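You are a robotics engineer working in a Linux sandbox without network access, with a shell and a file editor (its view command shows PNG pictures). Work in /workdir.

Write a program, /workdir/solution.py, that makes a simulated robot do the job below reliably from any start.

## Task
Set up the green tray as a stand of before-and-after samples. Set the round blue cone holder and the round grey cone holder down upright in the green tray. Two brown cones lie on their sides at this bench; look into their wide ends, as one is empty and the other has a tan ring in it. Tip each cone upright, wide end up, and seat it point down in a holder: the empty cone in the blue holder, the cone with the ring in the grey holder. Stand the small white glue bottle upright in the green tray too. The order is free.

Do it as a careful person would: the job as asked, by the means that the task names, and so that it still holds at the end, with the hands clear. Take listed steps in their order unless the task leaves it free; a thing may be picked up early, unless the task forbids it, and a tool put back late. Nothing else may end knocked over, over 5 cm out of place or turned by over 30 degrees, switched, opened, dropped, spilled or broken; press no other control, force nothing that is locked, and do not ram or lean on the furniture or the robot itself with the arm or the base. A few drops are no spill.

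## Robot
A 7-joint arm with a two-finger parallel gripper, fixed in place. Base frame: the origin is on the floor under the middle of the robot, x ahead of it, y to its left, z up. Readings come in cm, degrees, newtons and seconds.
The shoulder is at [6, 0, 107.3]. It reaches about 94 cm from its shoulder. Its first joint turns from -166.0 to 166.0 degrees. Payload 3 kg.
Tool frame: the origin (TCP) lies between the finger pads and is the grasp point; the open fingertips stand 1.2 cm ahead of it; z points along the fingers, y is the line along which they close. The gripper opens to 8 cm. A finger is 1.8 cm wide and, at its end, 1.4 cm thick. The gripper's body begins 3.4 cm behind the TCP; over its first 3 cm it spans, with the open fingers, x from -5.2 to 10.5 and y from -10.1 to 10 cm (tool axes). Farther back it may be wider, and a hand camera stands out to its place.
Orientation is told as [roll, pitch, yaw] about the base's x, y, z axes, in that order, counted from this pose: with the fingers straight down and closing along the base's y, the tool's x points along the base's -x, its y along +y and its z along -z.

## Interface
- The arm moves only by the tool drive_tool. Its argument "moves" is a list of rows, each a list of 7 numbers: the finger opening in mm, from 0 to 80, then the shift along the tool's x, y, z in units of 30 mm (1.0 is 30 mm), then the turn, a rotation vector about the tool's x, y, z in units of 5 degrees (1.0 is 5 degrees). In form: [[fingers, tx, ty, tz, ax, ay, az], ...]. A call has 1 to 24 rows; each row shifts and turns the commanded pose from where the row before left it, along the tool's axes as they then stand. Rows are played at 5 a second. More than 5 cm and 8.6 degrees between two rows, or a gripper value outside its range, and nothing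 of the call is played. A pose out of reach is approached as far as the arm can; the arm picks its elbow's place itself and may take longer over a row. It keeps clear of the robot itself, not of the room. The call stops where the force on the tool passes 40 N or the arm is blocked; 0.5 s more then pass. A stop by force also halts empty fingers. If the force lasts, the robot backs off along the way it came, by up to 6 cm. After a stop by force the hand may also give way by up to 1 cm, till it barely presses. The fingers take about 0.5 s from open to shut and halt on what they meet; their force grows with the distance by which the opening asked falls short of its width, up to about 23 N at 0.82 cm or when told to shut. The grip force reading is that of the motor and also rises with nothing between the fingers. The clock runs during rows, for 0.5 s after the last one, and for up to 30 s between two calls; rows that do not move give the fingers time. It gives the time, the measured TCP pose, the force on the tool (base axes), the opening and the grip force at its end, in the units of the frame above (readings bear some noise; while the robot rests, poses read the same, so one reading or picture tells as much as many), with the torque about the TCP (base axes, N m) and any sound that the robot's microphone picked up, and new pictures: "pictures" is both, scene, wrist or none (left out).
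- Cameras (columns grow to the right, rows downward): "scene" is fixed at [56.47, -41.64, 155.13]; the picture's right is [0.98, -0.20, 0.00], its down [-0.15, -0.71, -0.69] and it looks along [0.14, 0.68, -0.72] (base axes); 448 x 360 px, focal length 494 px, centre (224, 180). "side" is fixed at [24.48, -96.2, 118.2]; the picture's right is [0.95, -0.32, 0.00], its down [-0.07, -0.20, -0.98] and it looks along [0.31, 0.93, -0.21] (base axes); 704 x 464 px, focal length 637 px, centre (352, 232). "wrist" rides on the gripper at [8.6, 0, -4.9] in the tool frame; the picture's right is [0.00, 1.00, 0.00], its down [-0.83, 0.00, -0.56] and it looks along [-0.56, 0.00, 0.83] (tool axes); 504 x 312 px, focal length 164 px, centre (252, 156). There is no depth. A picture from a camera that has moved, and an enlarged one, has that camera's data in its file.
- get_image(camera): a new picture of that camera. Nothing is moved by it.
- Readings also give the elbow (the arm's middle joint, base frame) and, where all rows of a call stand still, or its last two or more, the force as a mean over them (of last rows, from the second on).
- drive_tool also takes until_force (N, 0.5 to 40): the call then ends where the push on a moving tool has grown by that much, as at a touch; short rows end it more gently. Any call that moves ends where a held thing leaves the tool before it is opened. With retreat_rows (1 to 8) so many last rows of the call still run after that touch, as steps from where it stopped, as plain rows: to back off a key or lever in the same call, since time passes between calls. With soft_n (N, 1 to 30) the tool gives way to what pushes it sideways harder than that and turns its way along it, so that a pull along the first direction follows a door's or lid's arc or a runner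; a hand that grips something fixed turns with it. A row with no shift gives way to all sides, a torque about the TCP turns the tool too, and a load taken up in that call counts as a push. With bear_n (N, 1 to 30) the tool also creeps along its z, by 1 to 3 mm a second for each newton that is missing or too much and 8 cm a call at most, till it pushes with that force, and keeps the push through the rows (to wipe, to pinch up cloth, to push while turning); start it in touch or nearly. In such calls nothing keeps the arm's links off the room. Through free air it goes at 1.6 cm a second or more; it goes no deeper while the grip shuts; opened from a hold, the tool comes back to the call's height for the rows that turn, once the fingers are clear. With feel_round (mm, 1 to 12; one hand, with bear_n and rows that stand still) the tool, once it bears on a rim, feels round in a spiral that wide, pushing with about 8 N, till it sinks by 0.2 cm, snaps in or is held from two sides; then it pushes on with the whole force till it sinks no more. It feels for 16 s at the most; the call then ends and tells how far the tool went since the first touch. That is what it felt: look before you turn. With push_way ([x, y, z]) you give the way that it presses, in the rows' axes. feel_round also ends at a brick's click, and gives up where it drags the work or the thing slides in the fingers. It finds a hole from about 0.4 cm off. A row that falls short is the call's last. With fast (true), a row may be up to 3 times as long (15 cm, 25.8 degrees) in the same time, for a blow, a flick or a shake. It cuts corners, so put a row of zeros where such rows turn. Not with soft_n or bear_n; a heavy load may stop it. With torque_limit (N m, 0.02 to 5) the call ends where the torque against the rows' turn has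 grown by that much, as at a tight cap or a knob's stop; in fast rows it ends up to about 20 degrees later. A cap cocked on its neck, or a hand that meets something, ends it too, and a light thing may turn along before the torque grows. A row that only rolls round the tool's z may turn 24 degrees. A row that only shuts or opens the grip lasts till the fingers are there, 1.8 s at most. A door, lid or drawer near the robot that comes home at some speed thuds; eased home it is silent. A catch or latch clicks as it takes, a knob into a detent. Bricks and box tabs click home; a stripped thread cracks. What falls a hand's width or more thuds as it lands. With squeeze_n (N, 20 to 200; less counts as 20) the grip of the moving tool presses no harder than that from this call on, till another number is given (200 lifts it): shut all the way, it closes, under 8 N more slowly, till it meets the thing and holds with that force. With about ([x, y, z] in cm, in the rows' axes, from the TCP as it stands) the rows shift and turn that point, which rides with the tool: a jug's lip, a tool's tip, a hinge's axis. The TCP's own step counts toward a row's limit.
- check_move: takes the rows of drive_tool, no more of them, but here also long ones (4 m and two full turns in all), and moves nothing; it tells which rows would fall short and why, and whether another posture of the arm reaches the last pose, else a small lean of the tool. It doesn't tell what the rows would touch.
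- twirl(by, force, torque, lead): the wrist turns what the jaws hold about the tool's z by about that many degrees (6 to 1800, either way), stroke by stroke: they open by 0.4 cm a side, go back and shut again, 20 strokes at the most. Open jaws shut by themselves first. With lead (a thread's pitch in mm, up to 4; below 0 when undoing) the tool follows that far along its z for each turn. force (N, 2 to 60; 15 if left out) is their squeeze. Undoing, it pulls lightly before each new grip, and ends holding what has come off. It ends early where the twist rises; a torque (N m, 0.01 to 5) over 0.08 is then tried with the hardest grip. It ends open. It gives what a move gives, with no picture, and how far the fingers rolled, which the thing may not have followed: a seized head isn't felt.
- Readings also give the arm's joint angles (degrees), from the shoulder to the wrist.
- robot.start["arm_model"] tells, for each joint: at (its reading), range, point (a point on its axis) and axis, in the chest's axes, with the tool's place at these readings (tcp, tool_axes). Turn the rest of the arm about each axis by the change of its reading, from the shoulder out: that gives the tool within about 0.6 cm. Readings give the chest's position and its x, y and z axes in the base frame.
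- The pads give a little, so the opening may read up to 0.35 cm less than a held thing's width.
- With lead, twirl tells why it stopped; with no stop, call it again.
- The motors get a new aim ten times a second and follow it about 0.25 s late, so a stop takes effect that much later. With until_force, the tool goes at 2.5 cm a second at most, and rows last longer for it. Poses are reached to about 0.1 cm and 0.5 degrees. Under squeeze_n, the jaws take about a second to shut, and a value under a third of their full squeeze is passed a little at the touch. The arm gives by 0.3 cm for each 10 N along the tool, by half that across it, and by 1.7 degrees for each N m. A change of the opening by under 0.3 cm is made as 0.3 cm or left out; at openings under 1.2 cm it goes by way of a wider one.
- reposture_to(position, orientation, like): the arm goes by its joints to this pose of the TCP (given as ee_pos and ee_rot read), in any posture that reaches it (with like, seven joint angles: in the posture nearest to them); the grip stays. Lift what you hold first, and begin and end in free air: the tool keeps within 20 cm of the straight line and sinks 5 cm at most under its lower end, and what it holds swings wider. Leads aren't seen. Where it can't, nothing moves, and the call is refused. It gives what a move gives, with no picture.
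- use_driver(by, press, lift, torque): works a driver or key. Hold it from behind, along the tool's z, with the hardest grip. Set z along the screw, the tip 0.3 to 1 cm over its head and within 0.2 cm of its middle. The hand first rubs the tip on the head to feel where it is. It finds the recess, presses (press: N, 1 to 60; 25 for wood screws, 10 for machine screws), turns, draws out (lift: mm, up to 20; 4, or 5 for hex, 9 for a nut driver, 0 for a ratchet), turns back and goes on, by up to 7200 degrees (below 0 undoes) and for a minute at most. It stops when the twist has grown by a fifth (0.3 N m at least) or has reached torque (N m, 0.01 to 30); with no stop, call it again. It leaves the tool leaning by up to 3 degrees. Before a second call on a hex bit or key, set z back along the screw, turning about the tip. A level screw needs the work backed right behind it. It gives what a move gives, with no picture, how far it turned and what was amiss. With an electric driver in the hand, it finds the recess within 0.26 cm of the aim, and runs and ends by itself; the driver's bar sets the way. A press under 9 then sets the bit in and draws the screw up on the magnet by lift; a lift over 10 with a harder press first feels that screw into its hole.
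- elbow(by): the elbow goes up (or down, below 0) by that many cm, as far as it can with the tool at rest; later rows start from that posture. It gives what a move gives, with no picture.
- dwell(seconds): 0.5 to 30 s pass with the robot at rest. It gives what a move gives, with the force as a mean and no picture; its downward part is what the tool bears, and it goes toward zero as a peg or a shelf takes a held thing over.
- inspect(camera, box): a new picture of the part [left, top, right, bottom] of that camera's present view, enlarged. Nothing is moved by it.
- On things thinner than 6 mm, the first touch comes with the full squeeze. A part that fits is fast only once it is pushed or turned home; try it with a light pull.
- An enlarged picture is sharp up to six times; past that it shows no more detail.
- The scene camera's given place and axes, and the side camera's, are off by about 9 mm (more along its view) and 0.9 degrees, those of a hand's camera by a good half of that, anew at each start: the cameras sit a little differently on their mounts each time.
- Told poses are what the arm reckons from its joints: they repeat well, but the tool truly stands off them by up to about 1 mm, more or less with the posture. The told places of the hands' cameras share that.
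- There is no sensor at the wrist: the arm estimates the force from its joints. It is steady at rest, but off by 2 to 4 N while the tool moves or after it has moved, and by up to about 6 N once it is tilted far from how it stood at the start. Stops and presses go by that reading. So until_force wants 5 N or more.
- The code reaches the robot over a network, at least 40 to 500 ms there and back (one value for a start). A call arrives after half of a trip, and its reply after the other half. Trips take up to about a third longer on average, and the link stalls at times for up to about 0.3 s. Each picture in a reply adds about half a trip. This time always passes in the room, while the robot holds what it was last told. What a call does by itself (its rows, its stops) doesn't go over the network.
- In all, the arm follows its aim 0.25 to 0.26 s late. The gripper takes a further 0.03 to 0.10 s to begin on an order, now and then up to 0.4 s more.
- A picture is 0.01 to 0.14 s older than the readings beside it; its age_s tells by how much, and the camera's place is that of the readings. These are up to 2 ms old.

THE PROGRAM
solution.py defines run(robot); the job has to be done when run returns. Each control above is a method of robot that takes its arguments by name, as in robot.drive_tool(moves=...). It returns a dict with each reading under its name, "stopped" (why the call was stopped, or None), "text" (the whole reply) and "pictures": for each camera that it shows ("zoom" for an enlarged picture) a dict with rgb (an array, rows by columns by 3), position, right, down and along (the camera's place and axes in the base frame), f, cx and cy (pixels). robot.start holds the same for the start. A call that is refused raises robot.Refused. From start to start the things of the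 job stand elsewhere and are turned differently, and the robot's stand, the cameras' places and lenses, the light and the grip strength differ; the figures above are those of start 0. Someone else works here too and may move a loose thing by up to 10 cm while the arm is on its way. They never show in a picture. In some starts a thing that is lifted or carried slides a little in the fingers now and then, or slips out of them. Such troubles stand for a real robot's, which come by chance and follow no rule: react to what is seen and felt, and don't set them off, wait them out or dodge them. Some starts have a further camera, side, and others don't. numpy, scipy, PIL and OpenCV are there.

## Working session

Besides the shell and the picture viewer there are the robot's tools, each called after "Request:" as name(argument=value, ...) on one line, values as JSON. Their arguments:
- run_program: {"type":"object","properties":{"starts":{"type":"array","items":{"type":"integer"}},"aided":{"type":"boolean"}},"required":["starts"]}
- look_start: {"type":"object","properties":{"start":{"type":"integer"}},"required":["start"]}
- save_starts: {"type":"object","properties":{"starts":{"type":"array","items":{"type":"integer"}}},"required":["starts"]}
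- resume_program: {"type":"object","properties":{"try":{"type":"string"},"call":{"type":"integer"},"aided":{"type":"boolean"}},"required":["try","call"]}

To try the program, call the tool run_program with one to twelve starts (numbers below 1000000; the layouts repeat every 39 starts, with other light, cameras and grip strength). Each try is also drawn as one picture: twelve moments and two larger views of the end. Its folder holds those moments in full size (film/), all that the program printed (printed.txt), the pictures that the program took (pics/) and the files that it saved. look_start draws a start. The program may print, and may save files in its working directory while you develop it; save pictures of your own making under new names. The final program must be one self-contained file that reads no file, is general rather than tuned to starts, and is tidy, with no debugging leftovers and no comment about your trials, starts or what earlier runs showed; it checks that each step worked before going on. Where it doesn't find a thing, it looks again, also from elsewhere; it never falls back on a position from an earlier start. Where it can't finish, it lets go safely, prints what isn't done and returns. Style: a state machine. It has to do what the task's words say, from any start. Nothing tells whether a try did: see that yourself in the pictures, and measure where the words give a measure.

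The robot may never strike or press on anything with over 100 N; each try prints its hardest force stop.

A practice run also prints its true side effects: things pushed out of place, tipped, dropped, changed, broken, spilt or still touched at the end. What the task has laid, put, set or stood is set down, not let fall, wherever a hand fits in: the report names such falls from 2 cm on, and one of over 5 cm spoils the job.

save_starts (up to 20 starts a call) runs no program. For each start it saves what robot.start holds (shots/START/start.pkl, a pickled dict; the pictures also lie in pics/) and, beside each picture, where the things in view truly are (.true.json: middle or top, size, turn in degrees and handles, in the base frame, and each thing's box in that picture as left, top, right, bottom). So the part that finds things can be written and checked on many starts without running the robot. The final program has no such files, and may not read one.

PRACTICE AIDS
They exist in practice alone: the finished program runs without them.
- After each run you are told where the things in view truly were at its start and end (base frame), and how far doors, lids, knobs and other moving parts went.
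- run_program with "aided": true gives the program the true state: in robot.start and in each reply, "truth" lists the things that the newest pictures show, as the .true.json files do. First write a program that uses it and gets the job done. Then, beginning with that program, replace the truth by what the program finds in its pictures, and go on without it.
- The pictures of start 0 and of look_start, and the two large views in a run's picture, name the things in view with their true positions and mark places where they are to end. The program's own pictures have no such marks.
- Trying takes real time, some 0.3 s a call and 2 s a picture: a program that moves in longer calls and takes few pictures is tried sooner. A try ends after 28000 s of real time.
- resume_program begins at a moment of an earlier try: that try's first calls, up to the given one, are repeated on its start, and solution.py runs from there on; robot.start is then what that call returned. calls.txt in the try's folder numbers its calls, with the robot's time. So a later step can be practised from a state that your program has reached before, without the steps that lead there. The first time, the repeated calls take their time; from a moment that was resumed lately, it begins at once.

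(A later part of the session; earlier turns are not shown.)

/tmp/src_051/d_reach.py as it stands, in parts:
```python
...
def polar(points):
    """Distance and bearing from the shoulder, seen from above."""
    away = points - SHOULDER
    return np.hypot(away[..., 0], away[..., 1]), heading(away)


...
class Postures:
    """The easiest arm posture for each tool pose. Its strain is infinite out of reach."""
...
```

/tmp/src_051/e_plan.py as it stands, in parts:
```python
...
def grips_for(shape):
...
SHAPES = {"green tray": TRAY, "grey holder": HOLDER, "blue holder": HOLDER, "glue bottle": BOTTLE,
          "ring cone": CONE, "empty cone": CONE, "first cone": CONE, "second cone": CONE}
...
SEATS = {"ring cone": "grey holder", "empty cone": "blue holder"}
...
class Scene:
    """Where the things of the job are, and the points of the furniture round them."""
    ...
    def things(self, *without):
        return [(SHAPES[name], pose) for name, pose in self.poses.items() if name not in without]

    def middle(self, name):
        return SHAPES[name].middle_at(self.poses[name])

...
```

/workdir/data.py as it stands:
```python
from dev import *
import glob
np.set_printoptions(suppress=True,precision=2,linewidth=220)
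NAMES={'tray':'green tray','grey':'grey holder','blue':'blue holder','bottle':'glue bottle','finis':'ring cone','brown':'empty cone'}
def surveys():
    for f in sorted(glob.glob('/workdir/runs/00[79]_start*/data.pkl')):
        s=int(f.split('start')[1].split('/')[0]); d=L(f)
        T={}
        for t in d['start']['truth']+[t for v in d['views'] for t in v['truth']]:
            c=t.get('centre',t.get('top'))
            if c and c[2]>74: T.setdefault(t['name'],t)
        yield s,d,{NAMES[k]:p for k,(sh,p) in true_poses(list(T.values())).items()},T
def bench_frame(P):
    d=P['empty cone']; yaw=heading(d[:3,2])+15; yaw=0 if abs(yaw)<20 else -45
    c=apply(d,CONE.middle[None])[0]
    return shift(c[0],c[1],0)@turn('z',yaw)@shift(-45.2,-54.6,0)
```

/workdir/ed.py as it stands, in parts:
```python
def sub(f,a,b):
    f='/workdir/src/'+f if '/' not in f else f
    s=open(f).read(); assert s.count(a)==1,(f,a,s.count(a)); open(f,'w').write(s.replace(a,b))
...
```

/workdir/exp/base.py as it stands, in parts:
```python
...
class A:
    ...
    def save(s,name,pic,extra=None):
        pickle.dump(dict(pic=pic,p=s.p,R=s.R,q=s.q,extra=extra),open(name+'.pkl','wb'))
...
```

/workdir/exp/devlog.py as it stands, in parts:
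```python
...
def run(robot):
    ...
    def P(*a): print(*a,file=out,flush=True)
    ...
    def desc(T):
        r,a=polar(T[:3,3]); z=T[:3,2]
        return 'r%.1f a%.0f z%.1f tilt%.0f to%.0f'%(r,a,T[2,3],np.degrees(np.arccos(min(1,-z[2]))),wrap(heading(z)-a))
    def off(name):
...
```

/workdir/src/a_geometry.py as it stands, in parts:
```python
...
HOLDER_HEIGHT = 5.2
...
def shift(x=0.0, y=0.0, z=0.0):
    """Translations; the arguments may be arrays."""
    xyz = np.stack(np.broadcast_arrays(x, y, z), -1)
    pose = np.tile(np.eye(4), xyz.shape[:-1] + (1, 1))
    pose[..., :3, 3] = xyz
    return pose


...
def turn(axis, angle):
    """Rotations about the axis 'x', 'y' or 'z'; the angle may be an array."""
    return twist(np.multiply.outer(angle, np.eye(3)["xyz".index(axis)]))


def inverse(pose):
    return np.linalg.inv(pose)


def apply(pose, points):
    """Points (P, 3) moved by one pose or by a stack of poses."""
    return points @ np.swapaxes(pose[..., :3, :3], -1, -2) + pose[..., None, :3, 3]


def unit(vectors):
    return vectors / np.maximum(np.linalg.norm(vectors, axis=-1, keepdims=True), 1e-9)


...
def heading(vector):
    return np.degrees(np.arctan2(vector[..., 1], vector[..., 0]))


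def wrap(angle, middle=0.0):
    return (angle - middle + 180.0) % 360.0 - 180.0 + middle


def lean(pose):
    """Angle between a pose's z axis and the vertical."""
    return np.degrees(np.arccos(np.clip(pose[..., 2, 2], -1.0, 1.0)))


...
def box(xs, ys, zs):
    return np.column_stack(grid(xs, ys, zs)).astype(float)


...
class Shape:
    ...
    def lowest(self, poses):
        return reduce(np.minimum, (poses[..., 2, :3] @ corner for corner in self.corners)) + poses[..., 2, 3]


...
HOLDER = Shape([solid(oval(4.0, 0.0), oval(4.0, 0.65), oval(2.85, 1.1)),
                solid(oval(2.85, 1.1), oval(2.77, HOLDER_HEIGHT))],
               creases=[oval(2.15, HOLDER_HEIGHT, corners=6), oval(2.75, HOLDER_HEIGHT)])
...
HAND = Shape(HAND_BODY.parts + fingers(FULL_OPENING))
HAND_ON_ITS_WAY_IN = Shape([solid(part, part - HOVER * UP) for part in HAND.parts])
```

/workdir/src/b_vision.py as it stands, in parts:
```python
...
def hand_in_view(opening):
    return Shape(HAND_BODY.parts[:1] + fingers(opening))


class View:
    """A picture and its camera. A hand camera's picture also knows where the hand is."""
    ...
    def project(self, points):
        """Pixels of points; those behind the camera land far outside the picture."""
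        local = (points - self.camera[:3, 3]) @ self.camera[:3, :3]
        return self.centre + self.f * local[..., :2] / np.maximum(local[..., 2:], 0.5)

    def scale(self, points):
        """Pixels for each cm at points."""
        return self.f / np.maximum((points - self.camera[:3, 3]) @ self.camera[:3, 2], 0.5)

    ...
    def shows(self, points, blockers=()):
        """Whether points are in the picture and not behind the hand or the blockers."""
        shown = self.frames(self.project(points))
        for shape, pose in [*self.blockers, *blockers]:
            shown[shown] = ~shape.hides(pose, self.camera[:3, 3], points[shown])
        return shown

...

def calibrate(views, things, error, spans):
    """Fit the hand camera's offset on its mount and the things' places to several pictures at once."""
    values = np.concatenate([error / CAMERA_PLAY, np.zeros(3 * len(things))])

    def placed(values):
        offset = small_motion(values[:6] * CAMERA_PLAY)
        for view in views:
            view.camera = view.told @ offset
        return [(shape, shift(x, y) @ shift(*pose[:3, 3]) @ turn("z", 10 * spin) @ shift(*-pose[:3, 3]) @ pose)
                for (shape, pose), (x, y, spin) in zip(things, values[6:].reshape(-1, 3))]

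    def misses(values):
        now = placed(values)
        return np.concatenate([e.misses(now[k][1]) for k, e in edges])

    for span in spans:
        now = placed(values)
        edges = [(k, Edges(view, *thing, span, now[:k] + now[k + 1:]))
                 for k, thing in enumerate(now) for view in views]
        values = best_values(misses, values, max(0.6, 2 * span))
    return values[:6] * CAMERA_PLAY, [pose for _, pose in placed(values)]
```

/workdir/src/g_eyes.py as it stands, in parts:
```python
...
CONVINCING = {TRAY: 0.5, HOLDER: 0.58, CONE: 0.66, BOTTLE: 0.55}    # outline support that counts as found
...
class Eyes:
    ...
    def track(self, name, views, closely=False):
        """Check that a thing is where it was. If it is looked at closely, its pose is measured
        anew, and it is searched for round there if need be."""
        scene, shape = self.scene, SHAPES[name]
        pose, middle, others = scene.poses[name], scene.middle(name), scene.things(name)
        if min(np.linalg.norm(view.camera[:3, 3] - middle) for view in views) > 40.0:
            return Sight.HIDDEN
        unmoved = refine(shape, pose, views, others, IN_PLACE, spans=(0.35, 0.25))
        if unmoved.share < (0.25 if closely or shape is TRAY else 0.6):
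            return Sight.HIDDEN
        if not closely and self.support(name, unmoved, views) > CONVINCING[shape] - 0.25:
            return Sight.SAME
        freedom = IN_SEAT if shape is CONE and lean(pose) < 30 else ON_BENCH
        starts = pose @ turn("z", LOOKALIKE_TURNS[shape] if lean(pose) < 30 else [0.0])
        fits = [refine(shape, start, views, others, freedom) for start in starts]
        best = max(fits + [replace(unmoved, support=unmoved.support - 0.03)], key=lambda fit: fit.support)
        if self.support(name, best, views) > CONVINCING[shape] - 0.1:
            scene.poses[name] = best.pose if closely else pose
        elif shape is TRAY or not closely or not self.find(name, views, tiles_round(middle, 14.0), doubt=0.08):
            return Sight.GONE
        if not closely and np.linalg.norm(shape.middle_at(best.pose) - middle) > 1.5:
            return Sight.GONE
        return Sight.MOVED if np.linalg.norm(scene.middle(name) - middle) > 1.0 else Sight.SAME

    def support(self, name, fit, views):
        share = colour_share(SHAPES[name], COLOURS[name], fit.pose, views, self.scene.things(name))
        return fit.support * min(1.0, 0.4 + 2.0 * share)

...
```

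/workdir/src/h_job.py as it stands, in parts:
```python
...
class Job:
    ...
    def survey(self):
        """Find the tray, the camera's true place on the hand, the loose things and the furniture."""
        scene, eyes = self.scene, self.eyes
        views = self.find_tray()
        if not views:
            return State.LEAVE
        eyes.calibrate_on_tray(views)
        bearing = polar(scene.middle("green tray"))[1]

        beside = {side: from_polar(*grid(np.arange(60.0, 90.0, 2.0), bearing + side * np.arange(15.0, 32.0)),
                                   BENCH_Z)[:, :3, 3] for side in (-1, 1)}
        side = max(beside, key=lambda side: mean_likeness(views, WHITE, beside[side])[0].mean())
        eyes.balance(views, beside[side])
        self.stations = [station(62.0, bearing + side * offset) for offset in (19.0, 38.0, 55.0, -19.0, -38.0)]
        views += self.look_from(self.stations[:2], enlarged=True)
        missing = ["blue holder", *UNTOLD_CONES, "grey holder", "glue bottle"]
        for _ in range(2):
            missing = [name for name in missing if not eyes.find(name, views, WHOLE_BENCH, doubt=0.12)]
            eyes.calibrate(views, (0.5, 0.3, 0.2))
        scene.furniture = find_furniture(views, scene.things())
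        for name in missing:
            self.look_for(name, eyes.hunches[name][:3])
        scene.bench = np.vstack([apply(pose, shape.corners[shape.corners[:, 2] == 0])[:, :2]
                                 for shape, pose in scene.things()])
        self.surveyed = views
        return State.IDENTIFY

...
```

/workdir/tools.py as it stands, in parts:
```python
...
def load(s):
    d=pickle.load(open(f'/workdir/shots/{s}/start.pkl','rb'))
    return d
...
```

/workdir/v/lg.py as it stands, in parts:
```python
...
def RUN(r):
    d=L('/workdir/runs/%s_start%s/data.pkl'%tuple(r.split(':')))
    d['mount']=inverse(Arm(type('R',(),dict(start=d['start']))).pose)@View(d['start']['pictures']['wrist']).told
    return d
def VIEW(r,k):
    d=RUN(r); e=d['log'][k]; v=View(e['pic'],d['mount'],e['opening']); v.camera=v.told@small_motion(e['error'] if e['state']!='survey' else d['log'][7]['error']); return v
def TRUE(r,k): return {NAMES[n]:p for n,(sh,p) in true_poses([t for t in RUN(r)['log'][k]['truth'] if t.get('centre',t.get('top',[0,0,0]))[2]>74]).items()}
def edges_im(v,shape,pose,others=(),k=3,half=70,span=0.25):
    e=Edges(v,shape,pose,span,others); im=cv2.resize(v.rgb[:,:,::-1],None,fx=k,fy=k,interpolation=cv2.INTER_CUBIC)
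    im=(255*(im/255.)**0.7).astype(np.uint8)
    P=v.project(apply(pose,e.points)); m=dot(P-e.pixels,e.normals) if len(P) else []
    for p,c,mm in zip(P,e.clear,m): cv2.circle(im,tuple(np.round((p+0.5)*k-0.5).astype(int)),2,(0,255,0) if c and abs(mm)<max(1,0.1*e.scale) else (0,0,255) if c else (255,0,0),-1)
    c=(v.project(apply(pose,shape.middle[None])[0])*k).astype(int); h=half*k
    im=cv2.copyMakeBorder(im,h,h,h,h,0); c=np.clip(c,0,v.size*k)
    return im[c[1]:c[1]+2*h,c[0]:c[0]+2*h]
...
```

View /workdir/v/a.png

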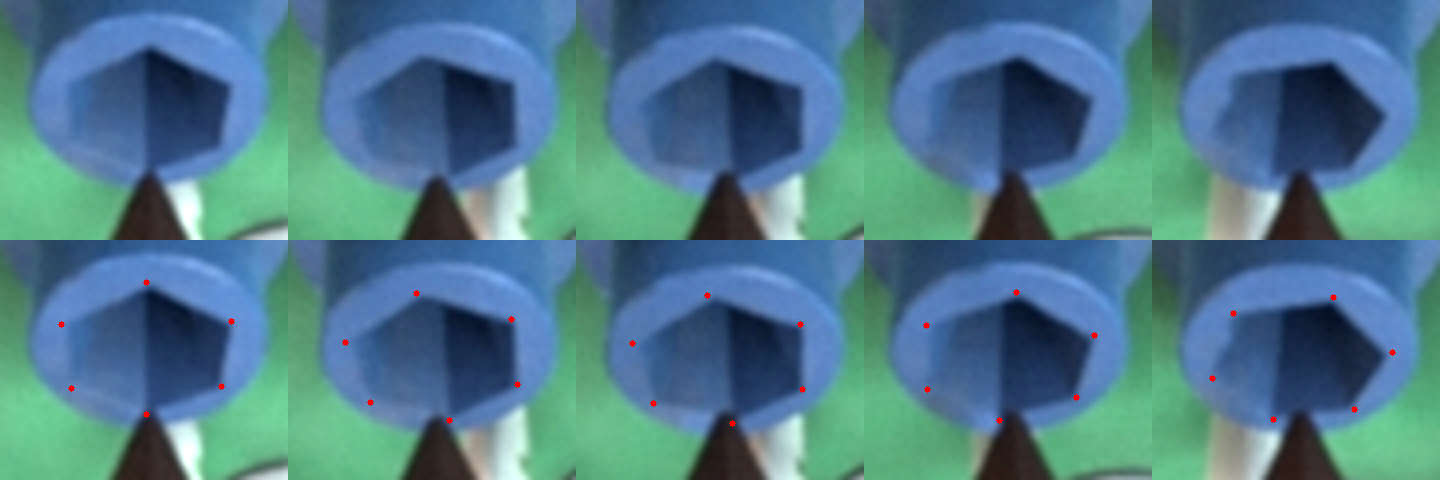

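```bash
cd /workdir; ls runs/063_start1025 runs/063_start1025/film | head -40; ls runs/*/data.pkl | wc -l; ls runs/*/data.pkl | sed 's/_start.*//' | uniq -c | tr '\n' ' '; ls runs/063_start1025/film/*.json 2>/dev/null | head -3; grep -n "def truth" -A12 v/t2.py; grep -n "def true_poses" -A25 dev.py
```

```text
runs/063_start1025:
calls.txt
data.pkl
dev.txt
film
film.png
pics
printed.txt
solution.py

runs/063_start1025/film:
00_0s.png
01_24s.png
02_62s.png
03_85s.png
04_102s.png
05_121s.png
06_136s.png
07_163s.png
08_193s.png
09_227s.png
10_254s.png
11_287s.png
209
     12 runs/007      12 runs/009       2 runs/010       2 runs/011       8 runs/012      10 runs/013       1 runs/015       1 runs/016      12 runs/017      10 runs/018      10 runs/019      12 runs/021      12 runs/022       4 runs/023       3 runs/024       3 runs/025       3 runs/031       2 runs/032       1 runs/034       2 runs/036       4 runs/037       3 runs/039      12 runs/040       1 runs/041       1 runs/042       1 runs/043      12 runs/044       2 runs/046       2 runs/048       2 runs/049       1 runs/050       6 runs/051      12 runs/052      12 runs/053       4 runs/054      12 runs/063 8:def true_poses(T):
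9-    out={}
10-    for t in T:
11-        n=t['name']
12-        if n=='green packing tray':
13-            c=t.get('top',t.get('centre')); out['tray']=(TRAY,shift(c[0],c[1],75)@turn('z',t['yaw']))
14-        if n in('blue cone holder','grey cone holder'): out[n[:4]]=(HOLDER,shift(t['top'][0],t['top'][1],t['top'][2]-0.5)@turn('z',t['yaw']))
15-        if n=='glue bottle': out['bottle']=(BOTTLE,shift(*t['centre'])@turn('z',t['yaw'])@turn('x',t['tilt'])@shift(0,0,-5.4))
16-        if n in('brown cone','finished cone'): out[n[:5]]=(CONE,shift(*t['centre'])@turn('z',t['yaw'])@turn('x',t['tilt'])@shift(0,0,-4.95))
17-    return out
18-def draw(view,items,k=2):
19-    im=cv2.resize(view.rgb[:,:,::-1],None,fx=k,fy=k,interpolation=cv2.INTER_CUBIC)
20-    for it in items:
21-        sh,po=it[:2]; col=it[2] if len(it)>2 else (0,255,255)
22-        p,n=outline(view,sh,po,3.0)
23-        for u in view.project(apply(po,p)):
24-            if abs(u).max()<5000: cv2.circle(im,tuple(np.round((u+0.5)*k-0.5).astype(int)),1,col,-1)
25-    return im
```

```bash
cd /workdir/v; export OMP_NUM_THREADS=1 OPENBLAS_NUM_THREADS=1; cat > y1.py <<'EOF'
from lg import *
import glob,pickle
out=[]
for f in sorted(glob.glob('/workdir/runs/0[1-6]*/data.pkl')):
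    run,s=f.split('/')[3].split('_start'); r=run+':'+s
    try: d=RUN(r); log=d['log']
    except Exception as ex: continue
    aided=any(e.get('truth') for e in log)
    if not aided and run<'040': continue
    for k,e in enumerate(log[:-1]):
        if e.get('state') not in('approach','grasp','place','carry') or not e.get('move') or 'error' not in e: continue
        m=e['move']; n=SEATS.get(m['name'],m['name'])
        if 'holder' not in n or n not in e['poses'] or n not in log[k+1]['poses']: continue
        if e['state']=='carry' and m['name']==n: continue
        if e['state']!='carry' and m['name']!=n: continue
        v=VIEW(r,k); P=dict(e['poses']); pose=log[k+1]['poses'][n]
        if np.linalg.norm(v.camera[:3,3]-pose[:3,3])>32 or lean(pose)>5 or np.linalg.norm((pose-P[n])[:3,3])>1: continue
        if m['name']!=n:
            P[m['name']]=v.tool@inverse(m['grip'])
            if np.linalg.norm((P[m['name']]-pose)[:2,3])>3: continue
        true=None
        if aided:
            try:
                T=TRUE(r,k); true=heading(T[n][:3,0])
            except Exception: continue
        if v.shows(apply(pose,HOLDER.creases[0])).mean()<0.6: continue
        # keep a crop only
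        c=v.project(apply(pose,HOLDER.middle[None]))[0].astype(int); x0,y0=np.clip(c-90,0,v.size-180); pic=dict(e['pic']); pic['rgb']=pic['rgb'][y0:y0+180,x0:x0+180].copy(); pic['cx']-=x0; pic['cy']-=y0
        out.append(dict(r=r,k=k,state=e['state'],n=n,pic=pic,camera=v.camera,tool=v.tool,opening=e['opening'],grain=v.grain,P=P,pose=pose,true=true))
pickle.dump(out,open('/tmp/yaw.pkl','wb')); print(len(out),Counter((o['state'],o['true'] is not None) for o in out))
EOF
time python y1.py
```

```text
1676 Counter({('carry', True): 278, ('approach', True): 275, ('place', True): 234, ('grasp', True): 231, ('carry', False): 176, ('approach', False): 173, ('grasp', False): 161, ('place', False): 148})
real	0m36.559s
user	0m30.108s
sys	0m4.717s
```

```bash
cd /workdir/v; export OMP_NUM_THREADS=1 OPENBLAS_NUM_THREADS=1; cat > y2.py <<'EOF'
from lg import *
import pickle
O=pickle.load(open('/tmp/yaw.pkl','rb'))
def view(o):
    v=View(o['pic']); v.camera=o['camera']; v.blockers=[(hand_in_view(round(o['opening'],1)),o['tool'])]; v.grain=o['grain']; return v
def radon(pose,v,blockers,p=1.0,L=0.85,lo=1.5,hi=2.25):
    depth=np.arange(lo,hi,0.08); along=np.linspace(-L,L,12); turns=np.arange(0.0,360.0,2.0)
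    points=apply(pose@turn('z',turns+30.0),box(depth,along,[HOLDER_HEIGHT]))
    px=v.project(points).astype(np.float32); prof=cv2.remap(v.contrast,px,None,cv2.INTER_LINEAR).reshape(len(turns),len(depth),len(along),3).mean(2)
    step=np.linalg.norm(np.diff(prof,axis=1),axis=-1).max(1)**p
    sc=step.reshape(6,-1).sum(0); return wrap(turns[sc.argmax()]*6)/6, sc.max()/sc.min()
def hist(pose,v,blockers,p=0.5,lo=1.6,hi=2.3,al=0.3):
    t=np.arange(-2.5,2.51,0.1); x,y=np.meshgrid(t,t); pts=apply(pose,np.column_stack([x.ravel(),y.ravel(),np.full(x.size,HOLDER_HEIGHT)]))
    top=cv2.remap(v.contrast,v.project(pts).reshape(*x.shape,2).astype(np.float32),None,cv2.INTER_CUBIC)
    gy,gx=np.gradient(top,axis=(0,1)); z=((gx+1j*gy)**2).sum(-1)+1e-9; w=x+1j*y+1e-9
    m=(abs(w)>lo)&(abs(w)<hi)&v.shows(pts,blockers).reshape(x.shape)&((z*np.conj(w/abs(w))**2).real>al*abs(z))
    S=((z/abs(z))**3*abs(z)**p)[m].sum(); return np.degrees(np.angle(-S))/6, abs(S)/max((abs(z)**p)[m].sum(),1e-9)
if __name__=='__main__':
    F={'radon':radon,'radon2':lambda *a:radon(*a,p=2),'radon.5':lambda *a:radon(*a,p=.5),'hist.5':hist,'hist1':lambda *a:hist(*a,p=1)}
    rows=[]
    for o in O:
        v=view(o); bl=[(SHAPES[m],p) for m,p in o['P'].items() if m!=o['n']]; h=heading(o['pose'][:3,0])
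        base=shift(*o['pose'][:3,3]); res=[f(base,v,bl) for f in F.values()]
        rows.append([np.nan if o['true'] is None else o['true'],h]+[r[0] for r in res]+[r[1] for r in res])
    R=np.array(rows); np.save('/tmp/y2.npy',R); st=np.array([o['state'] for o in O])
    for s in ('approach','grasp','place','carry'):
        m=(st==s)&np.isfinite(R[:,0])
        for j,n in enumerate(['fit']+list(F),1):
            e=np.abs(wrap(6*(R[m,j]-R[m,0]))/6); print('%-9s %-8s n %d med %.1f p90 %.1f p99 %.1f max %.1f >6: %d'%(s,n,m.sum(),*np.percentile(e,[50,90,99,100]),(e>6).sum()))
    for o,r in zip(O,R):
        if o['r']=='063:1025' and 'blue' in o['n']: print(o['k'],o['state'],r[1:7]%60,r[7:])
EOF
python y2.py
```

```text
approach  fit      n 275 med 1.0 p90 3.4 p99 8.1 max 16.8 >6: 11
approach  radon    n 275 med 1.0 p90 2.0 p99 3.3 max 11.0 >6: 2
approach  radon2   n 275 med 1.0 p90 2.0 p99 4.0 max 11.0 >6: 2
approach  radon.5  n 275 med 1.0 p90 2.0 p99 4.3 max 11.0 >6: 2
approach  hist.5   n 275 med 0.4 p90 1.3 p99 3.3 max 4.5 >6: 0
approach  hist1    n 275 med 0.5 p90 1.3 p99 3.2 max 5.9 >6: 0
grasp     fit      n 231 med 0.6 p90 3.1 p99 22.7 max 26.3 >6: 10
grasp     radon    n 231 med 1.0 p90 2.0 p99 12.1 max 23.0 >6: 6
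grasp     radon2   n 231 med 1.0 p90 2.0 p99 13.5 max 23.0 >6: 5
grasp     radon.5  n 231 med 1.0 p90 2.0 p99 12.4 max 23.0 >6: 8
grasp     hist.5   n 231 med 0.4 p90 2.0 p99 18.8 max 29.7 >6: 7
grasp     hist1    n 231 med 0.4 p90 1.8 p99 17.6 max 28.5 >6: 7
place     fit      n 234 med 1.0 p90 4.4 p99 11.2 max 16.9 >6: 14
place     radon    n 234 med 1.0 p90 2.0 p99 3.0 max 4.0 >6: 0
place     radon2   n 234 med 1.0 p90 2.0 p99 3.0 max 4.0 >6: 0
place     radon.5  n 234 med 1.0 p90 2.0 p99 3.0 max 4.0 >6: 0
place     hist.5   n 234 med 0.5 p90 0.9 p99 2.2 max 3.0 >6: 0
place     hist1    n 234 med 0.5 p90 1.1 p99 2.3 max 2.8 >6: 0
carry     fit      n 278 med 1.2 p90 6.8 p99 13.7 max 19.6 >6: 35
carry     radon    n 278 med 1.0 p90 5.0 p99 29.2 max 30.0 >6: 26
carry     radon2   n 278 med 1.0 p90 7.0 p99 30.0 max 30.0 >6: 29
carry     radon.5  n 278 med 1.0 p90 4.3 p99 29.2 max 30.0 >6: 25
carry     hist.5   n 278 med 0.5 p90 3.2 p99 19.7 max 28.0 >6: 21
carry     hist1    n 278 med 0.6 p90 3.5 p99 19.7 max 28.0 >6: 22
24 approach [12.27 12.   12.   12.   12.34 12.71] [1.51 2.44 1.2  0.62 0.73]
25 grasp [13.05 12.   12.   12.   12.45 12.47] [1.8  3.22 1.33 0.54 0.64]
28 place [23.93 22.   22.   22.   23.49 23.43] [1.56 2.47 1.24 0.68 0.75]
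32 carry [13.64 24.   24.   24.   23.14 22.5 ] [1.76 3.39 1.3  0.64 0.75]
33 carry [26.95 24.   24.   24.   23.02 22.51] [1.58 2.81 1.24 0.62 0.71]
34 carry [16.32 24.   24.   26.   22.92 22.31] [1.59 2.79 1.24 0.6  0.69]
35 carry [29.65 22.   22.   22.   23.96 23.01] [1.7  3.12 1.29 0.61 0.71]
36 carry [42.9  24.   24.   24.   23.43 22.88] [1.6  2.73 1.25 0.63 0.7 ]
37 carry [42.61 22.   22.   24.   23.06 22.96] [1.59 2.67 1.24 0.59 0.68]
```

```bash
cd /workdir/v; export OMP_NUM_THREADS=1 OPENBLAS_NUM_THREADS=1; cat > y3.py <<'EOF'
from y2 import *
R=np.load('/tmp/y2.npy'); e=np.abs(wrap(6*(R[:,5]-R[:,0]))/6); c=R[:,10]; ok=np.isfinite(e)
for lo,hi in zip([0,.1,.2,.3,.4,.5,.6],[.1,.2,.3,.4,.5,.6,1]):
    m=ok&(c>=lo)&(c<hi); print(lo,hi,m.sum(),'all',((c>=lo)&(c<hi)).sum(),np.percentile(e[m],[50,90,100]) if m.any() else '')
ims=[]
for i in np.where(ok&(e>6))[0][:30]:
    o=O[i]; v=view(o); cc=v.project(apply(o['pose'],np.array([[0,0,5.2]])))[0]; s=v.scale(o['pose'][:3,3]+[0,0,5.2]); k=60/s/2.75*1.1
    M=np.array([[k,0,75-k*cc[0]],[0,k,75-k*cc[1]]]); im=cv2.warpAffine(v.rgb[:,:,::-1],M,(150,150),flags=cv2.INTER_CUBIC); im=np.clip(im*1.6,0,255).astype(np.uint8)
    for p in v.project(apply(shift(*o['pose'][:3,3])@turn('z',o['true']),HOLDER.creases[0])): cv2.circle(im,tuple(np.round(M@[*p,1]).astype(int)),2,(0,0,255),-1)
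    cv2.putText(im,'%s %.0f %.2f'%(o['state'][:2],e[i],c[i]),(2,12),0,0.45,(0,255,255),1); cv2.putText(im,o['r'],(2,146),0,0.4,(0,255,255),1); ims.append(im)
ims+=[0*ims[0]]*(-len(ims)%10); cv2.imwrite('a.png',np.vstack([np.hstack(ims[i:i+10]) for i in range(0,len(ims),10)]))
EOF
python y3.py
```

```text
0 0.1 30 all 41 [ 8.  19.3 28. ]
0.1 0.2 8 all 10 [ 3.77 15.26 29.65]
0.2 0.3 20 all 34 [ 1.32  8.03 18.06]
0.3 0.4 39 all 71 [ 1.31  3.24 19.87]
0.4 0.5 59 all 98 [ 0.61  2.05 19.16]
0.5 0.6 203 all 353 [0.51 1.26 2.79]
0.6 1 659 all 1069 [0.36 0.88 2.23]
```

View /workdir/v/a.png

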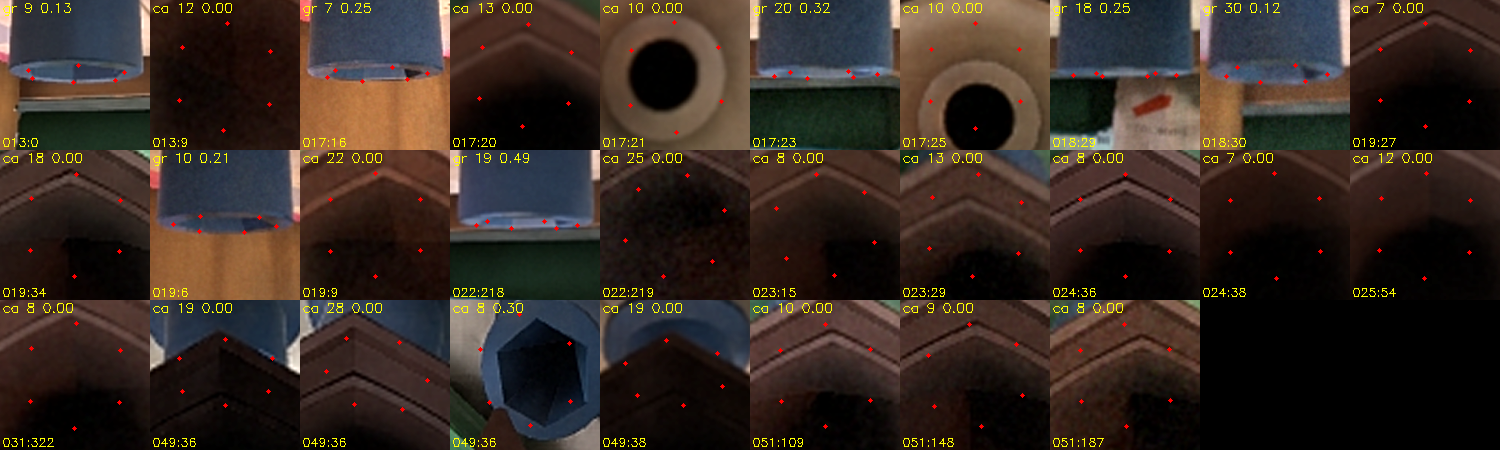

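```bash
cd /workdir; cat src/d_reach.py src/f_arm.py; cat mkr.sh exp/resume.py
```

```text
# ---------------------------------------------------------------- reach and clearance

SHOULDER = np.array([6.0, 0.0, 107.3])
UPPER_ARM, FOREARM, FOREARM_KINK = 32.66, 39.28, np.radians(12.1)
WRIST_BEHIND, WRIST_ASIDE = 20.7, 8.8           # the wrist's place from the TCP and the tool's axis
ROLLS = np.linspace(-203.0, 113.0, 56)          # readings of the last joint that are tried
ARM_BALLS = np.array([[0, -0.5], [0, 4], [0, 8], [9, 7], [18, 4], [27, 0]])  # up the forearm, leftward
ARM_RADIUS = 5.3


def polar(points):
    """Distance and bearing from the shoulder, seen from above."""
    away = points - SHOULDER
    return np.hypot(away[..., 0], away[..., 1]), heading(away)


def from_polar(radius, bearing, z):
    return shift(SHOULDER[0] + radius * np.cos(np.radians(bearing)),
                 SHOULDER[1] + radius * np.sin(np.radians(bearing)), z)


def excess(value, start, width):
    """A cost that is nil up to start and has grown to one a width later."""
    return (np.maximum(value - start, 0.0) / width) ** 2


class Postures:
    """The easiest arm posture for each tool pose. Its strain is infinite out of reach."""

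    def __init__(self, tools):
        batches = map(self.solve, np.array_split(tools, len(tools) // 1000 + 1))
        self.strain, self.roll, self.balls = map(np.concatenate, zip(*batches))

    @staticmethod
    def solve(tools):
        """The strain, the last joint's reading, and balls that cover the wrist and the forearm."""
        x, y, z, tcp = (tools[:, None, :3, k].astype(np.float32) for k in range(4))
        roll = np.radians(ROLLS, dtype=np.float32)[:, None]
        outward = np.sin(roll) * y - np.cos(roll) * x
        hinge = np.cross(outward, z)
        wrist = tcp - WRIST_BEHIND * z - WRIST_ASIDE * outward - SHOULDER.astype(np.float32)
        span = np.sqrt(dot(wrist, wrist))
        along = wrist / span[..., None]
        left = unit(np.cross(UP.astype(np.float32), along))
        up = np.cross(along, left)
        cosine = (span ** 2 + FOREARM ** 2 - UPPER_ARM ** 2) / (2 * span * FOREARM)
        bend = np.arccos(np.clip(cosine, -1, 1)) + FOREARM_KINK

        # The elbow swings out of the upright plane till the forearm is square to the wrist's hinge.
        a, b = dot(up, hinge), dot(left, hinge)
        ratio = dot(along, hinge) / np.tan(bend) / np.maximum(np.hypot(a, b), 1e-6)
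        middle = np.arctan2(b, a)
        swing = middle - np.sign(middle) * np.arccos(np.clip(ratio, -1, 1))
        cos, sin = np.cos(swing)[..., None], np.sin(swing)[..., None]
        up, left = cos * up + sin * left, cos * left - sin * up
        forearm = np.cos(bend)[..., None] * along - np.sin(bend)[..., None] * up
        spin = np.degrees(np.arccos(np.clip(dot(left, hinge), -1, 1)))
        flex = np.degrees(np.arctan2(dot(np.cross(forearm, z), hinge), dot(forearm, z)))
        swing = np.abs(np.degrees(swing))

        strain = ((swing / 20) ** 2 + (spin / 80) ** 2 + excess(-flex, 12, 12) + excess(span, 70.0, 1.5)
                  + excess(np.abs(ROLLS + 45), 0, 300) + excess(np.abs(ROLLS + 45), 140, 18))
        strain[(span > UPPER_ARM + FOREARM - 0.1) | (np.abs(ratio) > 1) | (swing > 70)
               | (spin > 155) | (flex < -32)] = np.inf
        row, best = np.arange(len(tools))[:, None], strain.argmin(1)[:, None]

        # The arm picks its own posture, so the balls cover those near the easiest as well.
        near = np.clip(best + np.array([-12, -6, 0, 6, 12]), 0, len(ROLLS) - 1)
        near = np.where(np.isfinite(strain[row, near]), near, best)
        wrist, forearm, hinge = (vectors[row, near][:, :, None] for vectors in (wrist, forearm, hinge))
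        balls = SHOULDER + wrist - ARM_BALLS[:, :1] * forearm + ARM_BALLS[:, 1:] * hinge
        return strain.min(1), ROLLS[best[:, 0]], balls.reshape(len(tools), near.shape[1] * len(ARM_BALLS), 3)


def flips(rolls):
    """How often the easiest posture jumps along a series of poses."""
    return np.sum(np.abs(np.diff(rolls, axis=0)) > 50.0, axis=0)


def arm_gaps(balls, points):
    """The least distance from the wrist and the forearm to the points and to the bench."""
    distances = KDTree(points).query(balls, distance_upper_bound=ARM_RADIUS + HORIZON)[0]
    return np.minimum(np.minimum(distances, balls[..., 2] - BENCH_Z).min(-1) - ARM_RADIUS, HORIZON)


def crowding(gaps, least=0.5, ample=2.5):
    """The cost of passing close to something."""
    return np.where(gaps < least, np.inf, 4.0 * excess(-gaps, -ample, ample - least))


class Stances:
    """Tool poses that the hand comes in to along its fingers, and what they cost."""

    def __init__(self, tools, floor, fixed, cost=0.0):
        self.tools, flat = tools, tools.reshape(-1, 4, 4)
        cost = (cost + crowding(HAND.lowest(tools) - floor, 0.25, 1.0)).ravel()
        index = np.flatnonzero(np.isfinite(cost))
        postures = Postures(flat[index])
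        reached = postures.strain < 6.0
        cost[index] += np.where(reached, postures.strain + excess(postures.strain, 2.0, 1.2), np.inf)
        self.index, self.balls = index[reached], postures.balls[reached]
        self.roll = np.zeros(tools.shape[:-2])
        self.roll.flat[index] = postures.roll

        # The hand has to come in and to rise from there without the wrist flipping over.
        backed = Postures(flat[self.index] @ shift(z=-HOVER))
        raised = Postures(shift(z=7.0) @ flat[self.index])
        rolls = np.array([backed.roll, postures.roll[reached], raised.roll])
        cost[self.index] += 0.3 * (backed.strain + np.minimum(raised.strain, 8.0)) + 3.0 * flips(rolls)
        self.cost = cost.reshape(tools.shape[:-2]) + self.crowding(fixed)
        usable = np.isfinite(self.cost.ravel()[self.index])
        self.index, self.balls = self.index[usable], self.balls[usable]

    def crowding(self, points):
        """What each pose costs more if there are such points to keep clear of."""
        cost = np.zeros(self.tools.shape[:-2], np.float32)
        if len(self.index) and len(points):
            gaps = HAND_ON_ITS_WAY_IN.gaps(self.tools.reshape(-1, 4, 4)[self.index], points)
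            cost.flat[self.index] = crowding(np.minimum(gaps, arm_gaps(self.balls, points)))
        return cost


# ---------------------------------------------------------------- routes

def swing_and_twist(pose):
    """A pose's lean (a rotation vector in its own axes) and then its turn about the vertical."""
    swing = unit(np.cross(pose[2, :3], UP)) * lean(pose)
    return swing, heading((pose @ twist(-swing))[:3, 0])


def straight(a, b, step=3.0):
    """Tool poses on the short way from a to b, without a."""
    distance, angle = difference(a, b)
    if distance + angle < 1e-6:
        return np.empty((0, 4, 4))
    share = np.linspace(0.0, 1.0, int(max(distance / step, angle / 6.0)) + 2)[1:, None]
    rotvec = Rotation.from_matrix(a[:3, :3].T @ b[:3, :3]).as_rotvec(degrees=True)
    return shift(*(share * (b - a)[:3, 3]).T) @ a @ twist(share * rotvec)


def sweep(a, b, frame, roll_change):
    """Tool poses from a to b round the shoulder, such that a frame in the hand leans evenly."""
    ends = []
    for pose in (a @ frame, b @ frame):
        swing, spin = swing_and_twist(pose)
        ends.append(np.array([*polar(pose[:3, 3]), pose[2, 3], spin, *swing]))
    change = ends[1] - ends[0]
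    change[3] = wrap(change[3], change[1] - roll_change)
    count = max(np.linalg.norm([change[0], np.radians(change[1]) * ends[0][0], change[2]]) / 2.5,
                np.linalg.norm(change[3:]) / 6.0)
    values = ends[0] + np.linspace(0.0, 1.0, int(count) + 2)[1:, None] * change
    return from_polar(*values.T[:3]) @ turn("z", values[:, 3]) @ twist(values[:, 4:]) @ inverse(frame)


def passing_cost(gaps, least=0.5):
    """The cost of the gaps of each part along a route. A part may only be in a tight spot while it
    leaves the start or enters the goal, and not tighter than it is there."""
    def leaving(gaps):
        return np.logical_and.accumulate((gaps < least) & (gaps > gaps[:, :1] - 0.3), axis=1)

    excused = leaving(gaps) | leaving(gaps[:, ::-1])[:, ::-1]
    return crowding(np.where(excused, least, gaps).min(0), least).sum()


def routes(start, roll, goal, points, load=None, held=FINGERS_DOWN):
    """Ways from one tool pose to another, the best first: up, round the shoulder and down.

    A load is a shape at the pose `held` in the hand; it is carried as low as is safe, and
    never by a way on which the wrist would have to flip over.
    """
    def raised(tool, height, reach):
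        place = (tool @ held)[:3, 3]
        radius, bearing = polar(place)
        there = from_polar(min(radius, reach), bearing, max(place[2], BENCH_Z + height))
        return shift(z=there[2, 3] - place[2]) @ tool, shift(*(there[:3, 3] - place)) @ tool

    roll_change = Postures(goal[None]).roll[0] - roll
    found = {}
    heights = (1.0, 3.5, 7.0, 9.5, 13.5, 18.0) if load else (12.0, 17.0, 22.0, 28.0)
    for height, reach in itertools.product(heights, (100.0, 74.0, 64.0)):
        (up, drawn_in), (above, near) = raised(start, height, reach), raised(goal, height, reach)
        way = np.vstack([start[None], straight(start, up), straight(up, drawn_in),
                         sweep(drawn_in, near, held, roll_change), straight(near, above), straight(above, goal)])
        key, postures = way.round(2).tobytes(), Postures(way)
        jumps = flips(postures.roll[np.isfinite(postures.strain)])
        if key in found or np.isinf(postures.strain[2:]).any() or (load and jumps):
            continue
        gaps = [HAND.gaps(way, points), HAND.lowest(way) - BENCH_Z + 1.0, arm_gaps(postures.balls, points)]
        if load:
            gaps += [load.gaps(way @ held, points) + 0.3, 5.0 * (load.lowest(way @ held) - BENCH_Z) + 1.0]
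        cost = passing_cost(np.array(gaps)) + np.minimum(postures.strain, 8.0).mean()
        if np.isfinite(cost):
            found[key] = (cost + 2.0 * jumps + 0.02 * len(way) + 0.1 * height, way[1:])
    return [way for _, way in sorted(found.values(), key=lambda entry: entry[0])]


def viewpoints(target, direction, mount, points, distance=14.0):
    """Tool poses whose camera looks at a target from about a direction, the best first."""
    bearing, tilt, spin = grid(np.arange(0.0, 360.0, 30.0), [0.0, 15.0, 30.0], np.arange(0.0, 360.0, 30.0))
    tools = (shift(*target) @ turn("z", bearing) @ turn("y", -tilt) @ FINGERS_DOWN @ turn("z", spin)
             @ shift(2.0, 0.0, -distance))[(tilt > 0) | (bearing == 0)]
    off = np.degrees(np.arccos(np.clip(unit((tools @ mount)[:, :3, 3] - target) @ unit(direction), -1, 1)))
    cost = Stances(tools, BENCH_Z + 4.0, points, (off / 20) ** 2 + (180.0 - lean(tools)) / 40).cost
    return tools[np.argsort(cost)[:np.isfinite(cost).sum()]]


# ---------------------------------------------------------------- the arm

FELL_SHORT = "the arm fell short"


class Arm:
    """Moves the tool along lists of poses and keeps the latest readings."""
    ROWS = 24

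    def __init__(self, robot):
        self.robot = robot
        self.ordered = FULL_OPENING
        self.note(robot.start)

    def note(self, reply):
        roll, pitch, yaw = reply["ee_rot"]
        self.pose = (shift(*reply["ee_pos"]) @ turn("z", yaw) @ turn("y", pitch) @ turn("x", roll)
                     @ FINGERS_DOWN)
        self.opening, self.joints = reply["opening"], reply["joint angles"]
        self.roll = self.joints[6] + self.joints[4] * np.cos(np.radians(self.joints[5]))
        return reply["stopped"]

    def rows(self, way):
        steps = inverse(np.vstack([self.pose[None], way[:-1]])) @ way
        turns = Rotation.from_matrix(steps[:, :3, :3]).as_rotvec(degrees=True)
        return np.column_stack([np.full(len(way), 10 * self.ordered), steps[:, :3, 3] / 3, turns / 5]).tolist()

    def is_at(self, goal, distance=0.5, angle=2.0):
        return bool(np.all(np.less(difference(self.pose, goal), (distance, angle))))

    def follow(self, way, **options):
        """Drive through the poses and come to rest. Tells why the arm stopped early, if it did."""
        way = np.vstack([way, way[-1:], way[-1:]])
        while len(way):
            way = np.vstack([straight(self.pose, way[0], 4.0)[:-1], way])
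            stopped = self.note(self.robot.drive_tool(moves=self.rows(way[:self.ROWS]), **options))
            if stopped:
                return stopped
            if not self.is_at(way[:self.ROWS][-1], 3.0, 12.0):
                return FELL_SHORT
            way = way[self.ROWS:]
        return None

    def move_to(self, goal, step=1.5, **options):
        return self.follow(np.vstack([straight(self.pose, goal, step)[:-1], goal[None]]), **options)

    def reaches(self, way):
        """Whether the arm can follow the poses, going by their first stretch and by a sample of them all."""
        parts = [way[:self.ROWS]]
        if len(way) > self.ROWS:
            parts.append(way[np.linspace(0, len(way) - 1, self.ROWS).astype(int)])
        try:
            return all("every row is in reach" in self.robot.check_move(moves=self.rows(part))["text"]
                       for part in parts)
        except self.robot.Refused:
            return False

    def travel(self, goal, points, *load):
        """Go to a pose by a route that keeps clear of the points. Tells whether the arm got there.
        If a joint comes to its end on the way, the arm goes back the way it came."""
        if self.is_at(goal):
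            return True
        start = self.pose
        way = next(filter(self.reaches, routes(start, self.roll, goal, points, *load)[:8]), None)
        if way is None:
            return False
        stopped = self.follow(way)
        if stopped == FELL_SHORT:
            got_to = np.argmin([np.dot(difference(self.pose, pose), [1.0, 0.3]) for pose in way])
            self.follow(np.vstack([way[:got_to][::-1], start[None]]))
        return not stopped and self.is_at(goal, 1.0, 4.0)

    def is_twisted(self):
        """Whether the upper arm or the wrist has rolled over, which leaves the joints little room."""
        return abs(self.joints[2]) > 100.0 or (abs(self.joints[4]) > 100.0 and self.joints[5] < 10.0)

    def untwist(self, goal):
        """Go to a pose by the joints, and take the plain posture there. This needs free air all round."""
        plain = [polar(goal[:3, 3])[1], 20.0, 0.0, 95.0, 0.0, 65.0, Postures(goal[None]).roll[0]]
        angles = Rotation.from_matrix((goal @ inverse(FINGERS_DOWN))[:3, :3]).as_euler("xyz", degrees=True)
        self.note(self.robot.reposture_to(position=goal[:3, 3].tolist(), orientation=angles.tolist(),
                                          like=np.array(plain).tolist()))

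    def is_empty(self):
        """Whether the fingers, once they have come to rest, are shut on nothing."""
        self.set_fingers(0.0)
        return self.opening < 0.1

    def set_fingers(self, opening):
        self.ordered = opening
        self.note(self.robot.drive_tool(moves=self.rows(np.array([self.pose] * 3))))
cd /workdir
(cat src/[a-z]_*.py; echo; echo "RESUME=('$1',$2,'$3')"; cat exp/resume.py $4 exp/devlog.py) > solution.py


# ======== development: begin from a logged moment
import pickle as _pk
_init = Job.__init__
def _resume(self, robot):
    d = _pk.load(open('/workdir/runs/%s/data.pkl' % RESUME[0], 'rb')); e = d['log'][RESUME[1]]
    start = robot.start
    robot.start = d['start']; _init(self, robot); robot.start = start
    o = robot.dwell(seconds=0.5); self.arm.note(o)
    self.scene.poses = dict(e['poses']); self.scene.furniture = d['furniture']; self.eyes.error = e['error']
    self.move = e['move'] and Move(**e['move']); self.holding = RESUME[2] == 'CARRY'
    if self.holding: self.arm.ordered = 0.0
    first = next(x for x in d['log'] if x['state'] == 'identify')['poses']
    self.scene.bench = np.vstack([apply(pose, SHAPES[n].corners[SHAPES[n].corners[:, 2] == 0])[:, :2] for n, pose in first.items()])
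    b = polar(self.scene.middle("green tray"))[1]
    self.stations = [station(62.0, b - o) for o in (19.0, 38.0, 55.0, -19.0, -38.0)]
Job.__init__ = _resume
Job.survey = lambda self: State[RESUME[2]]
_resume0 = Job.__init__
def _resume1(self, robot):
    _resume0(self, robot)
    d = _pk.load(open('/workdir/runs/%s/data.pkl' % RESUME[0], 'rb'))
    vs = [View(x['pic'], self.eyes.mount) for x in d['log'][:3]]
    b = polar(self.scene.middle("green tray"))[1]
    self.eyes.balance(vs, from_polar(*grid(np.arange(60.0, 90.0, 2.0), b - np.arange(15.0, 32.0)), BENCH_Z)[:, :3, 3])
    if RESUME[2] == 'SEARCH':
        n = self.move.name; self.lost[n] = [self.arm.pose[:3, 3]]; self.scene.fallen.add(n); self.scene.tries[n] += 1; self.scene.poses.pop(n, None)
Job.__init__ = _resume1
```

```bash
cd /workdir && cp -r src /tmp/src_063 && cat > /tmp/e2.py <<'EOF'
from ed import *
sub('b_vision.py','''def calibrate(views, things''','''def socket_turn(pose, view, blockers):
    """How far a holder is turned from a pose, going by the directions of the edges round its
    six-sided socket. It is nil if they don't show clearly."""
    ticks = np.arange(-2.5, 2.55, 0.1)
    local = box(ticks, ticks, [HOLDER_HEIGHT])
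    points = apply(pose, local)
    pixels = view.project(points).astype(np.float32).reshape(len(ticks), -1, 2)
    gx, gy = np.gradient(cv2.remap(view.contrast, pixels, None, cv2.INTER_CUBIC), axis=(0, 1))
    slopes = np.sqrt(((gx + 1j * gy) ** 2).sum(-1)).ravel()
    places = local[:, 0] + 1j * local[:, 1]
    on_rim = (np.abs(np.abs(places) - 1.95) < 0.35) & (np.abs(np.cos(np.angle(slopes * places.conj()))) > 0.8)
    votes = (np.abs(slopes) * np.exp(6j * np.angle(slopes)))[on_rim & view.shows(points, blockers)]
    from_above = unit(view.camera[:3, 3] - points.mean(0)) @ pose[:3, 2] > 0.35
    clear = from_above and len(votes) > 200 and abs(votes.sum()) > 0.35 * np.abs(votes).sum()
    return np.angle(-votes.sum(), deg=True) / 6 if clear else 0.0


def calibrate(views, things''')
sub('g_eyes.py','''        if self.support(name, best, views) > CONVINCING[shape] - 0.1:
            scene.poses[name] = best.pose if closely else pose
''','''        if self.support(name, best, views) > CONVINCING[shape] - 0.1:
            if shape is HOLDER and lean(pose) < 30:
                shifted = shift(*(best.pose - pose)[:3, 3]) @ pose
                best.pose = shifted @ turn("z", socket_turn(shifted, views[0], others))
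            scene.poses[name] = best.pose if closely else pose
''')
EOF
PYTHONPATH=. python /tmp/e2.py; bash mk.sh; cd v; export OMP_NUM_THREADS=1 OPENBLAS_NUM_THREADS=1; cat > y4.py <<'EOF'
from y2 import *
rows=[]
for o in O:
    v=view(o); bl=[(SHAPES[m],p) for m,p in o['P'].items() if m!=o['n']]; a=socket_turn(o['pose'],v,bl); h=heading(o['pose'][:3,0])
    rows.append([np.nan if o['true'] is None else abs(wrap(6*(h+a-o['true']))/6),a!=0,abs(a)])
R=np.array(rows); st=np.array([o['state'] for o in O])
for s in ('approach','grasp','place','carry'):
    m=(st==s)&np.isfinite(R[:,0])&(R[:,1]>0); print(s,'measured %.2f'%R[st==s,1].mean(),np.percentile(R[m,0],[50,90,99,100]))
print([(O[i]['r'],O[i]['k'],O[i]['state']) for i in np.where((st=='place')&(R[:,1]==0))[0]])
print([(O[i]['r'],O[i]['k'],O[i]['state'],R[i,0].round(1)) for i in np.where((R[:,0]>4)&(R[:,1]>0))[0]])
EOF
python y4.py
```

```text
approach measured 0.95 [0.44 1.22 2.42 3.54]
grasp measured 0.81 [0.38 0.93 1.72 2.79]
place measured 0.96 [0.42 0.92 2.19 2.91]
carry measured 0.90 [0.42 1.13 2.25 3.92]
[('013:0', 34, 'place'), ('017:23', 32, 'place'), ('018:29', 30, 'place'), ('018:30', 15, 'place'), ('022:213', 23, 'place'), ('022:218', 28, 'place'), ('037:224', 34, 'place'), ('037:31', 23, 'place'), ('039:343', 23, 'place'), ('040:348', 27, 'place'), ('040:350', 25, 'place'), ('046:70', 23, 'place'), ('052:389', 32, 'place'), ('063:1123', 33, 'place')]
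[]
```

```bash
cd /workdir/v; export OMP_NUM_THREADS=1 OPENBLAS_NUM_THREADS=1; cat > h1.py <<'EOF'
from lg import *
import time
def scene_at(r,k):
    d=RUN(r); sc=Scene(); sc.poses=dict(d['log'][k]['poses']); sc.furniture=d['furniture']
    first=next(x for x in d['log'] if x['state']=='identify')['poses']
    sc.bench=np.vstack([apply(p,SHAPES[n].corners[SHAPES[n].corners[:,2]==0])[:,:2] for n,p in first.items()]); return sc
def desc(T):
    r,a=polar(T[:3,3]); z=T[:3,2]
    return 'r%.1f a%.0f z%.1f tilt%.0f to%.0f'%(r,a,T[2,3],np.degrees(np.arccos(min(1,-z[2]))),wrap(heading(z)-a))
if __name__=='__main__':
    r='063:1083'; sc=scene_at(r,14); p=sc.poses['grey holder']; print(sc.middle('grey holder'),lean(p),heading(p[:3,2]),'gap',HOLDER.gaps(p[None],sc.points('grey holder')))
    g=grips_for(HOLDER); tools=p@g.poses; low=HAND.lowest(tools)-75; st=Postures(tools.reshape(-1,4,4)).strain.reshape(low.shape)
    gaps=HAND_ON_ITS_WAY_IN.gaps(tools.reshape(-1,4,4),sc.points('grey holder')).reshape(low.shape)
    for i,j in zip(*np.where((low>0.25)&np.isfinite(g.cost))):
        print('t%.0f'%(180-lean(g.poses[i,j])),desc(tools[i,j]),'low %.1f strain %.1f gap %.1f'%(low[i,j],st[i,j],gaps[i,j]))
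    ims=[edges_im(VIEW(r,k),HOLDER,p,sc.things('grey holder'),k=3,half=60) for k in (12,13,44,45)]; cv2.imwrite('a.png',np.hstack(ims))
EOF
python h1.py | head -70
```

```text
[72.62 28.13 78.36] 105.00000000000001 -31.984611927236465 gap [2.]
t44 r73.3 a22 z78.2 tilt61 to126 low 0.6 strain inf gap -0.8
t55 r73.2 a22 z78.3 tilt52 to142 low 0.7 strain inf gap 3.0
t55 r73.1 a22 z78.3 tilt50 to126 low 1.9 strain inf gap 1.8
t55 r73.1 a22 z78.3 tilt52 to110 low 0.7 strain inf gap 0.8
t75 r72.9 a22 z78.4 tilt33 to153 low 0.8 strain inf gap 2.9
t75 r72.9 a22 z78.4 tilt33 to153 low 0.8 strain inf gap 2.8
t75 r72.9 a22 z78.4 tilt30 to126 low 2.1 strain 1.3 gap 3.0
t75 r72.9 a22 z78.4 tilt30 to126 low 1.8 strain 1.5 gap 3.0
t75 r72.8 a22 z78.4 tilt33 to99 low 0.8 strain 0.4 gap 3.0
t75 r72.8 a22 z78.4 tilt33 to99 low 0.8 strain 0.3 gap 3.0
t42 r73.7 a21 z78.2 tilt63 to127 low 0.4 strain inf gap -1.7
t42 r73.9 a21 z78.5 tilt64 to138 low 0.3 strain inf gap -1.0
t42 r73.7 a21 z78.5 tilt63 to127 low 0.7 strain inf gap -1.7
t42 r73.6 a21 z78.5 tilt64 to116 low 0.3 strain inf gap -2.5
t42 r74.0 a21 z78.7 tilt64 to138 low 0.5 strain inf gap -0.8
t42 r73.8 a21 z78.8 tilt63 to127 low 1.0 strain inf gap -1.8
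t42 r73.6 a21 z78.7 tilt64 to116 low 0.5 strain inf gap -2.8
t50 r73.8 a21 z78.2 tilt57 to140 low 0.7 strain inf gap 1.0
t50 r73.7 a21 z78.2 tilt55 to127 low 1.3 strain inf gap 0.0
t50 r73.6 a21 z78.2 tilt57 to113 low 0.7 strain inf gap -0.9
t50 r73.9 a21 z78.5 tilt57 to140 low 0.9 strain inf gap 1.1
t50 r73.7 a21 z78.5 tilt55 to127 low 1.6 strain inf gap -0.1
t50 r73.6 a21 z78.5 tilt57 to113 low 0.9 strain inf gap -0.8
t50 r74.0 a21 z78.7 tilt57 to140 low 1.2 strain inf gap 1.2
t50 r73.8 a21 z78.8 tilt55 to127 low 1.8 strain inf gap 0.0
t50 r73.6 a21 z78.7 tilt57 to113 low 1.2 strain inf gap -1.0
```

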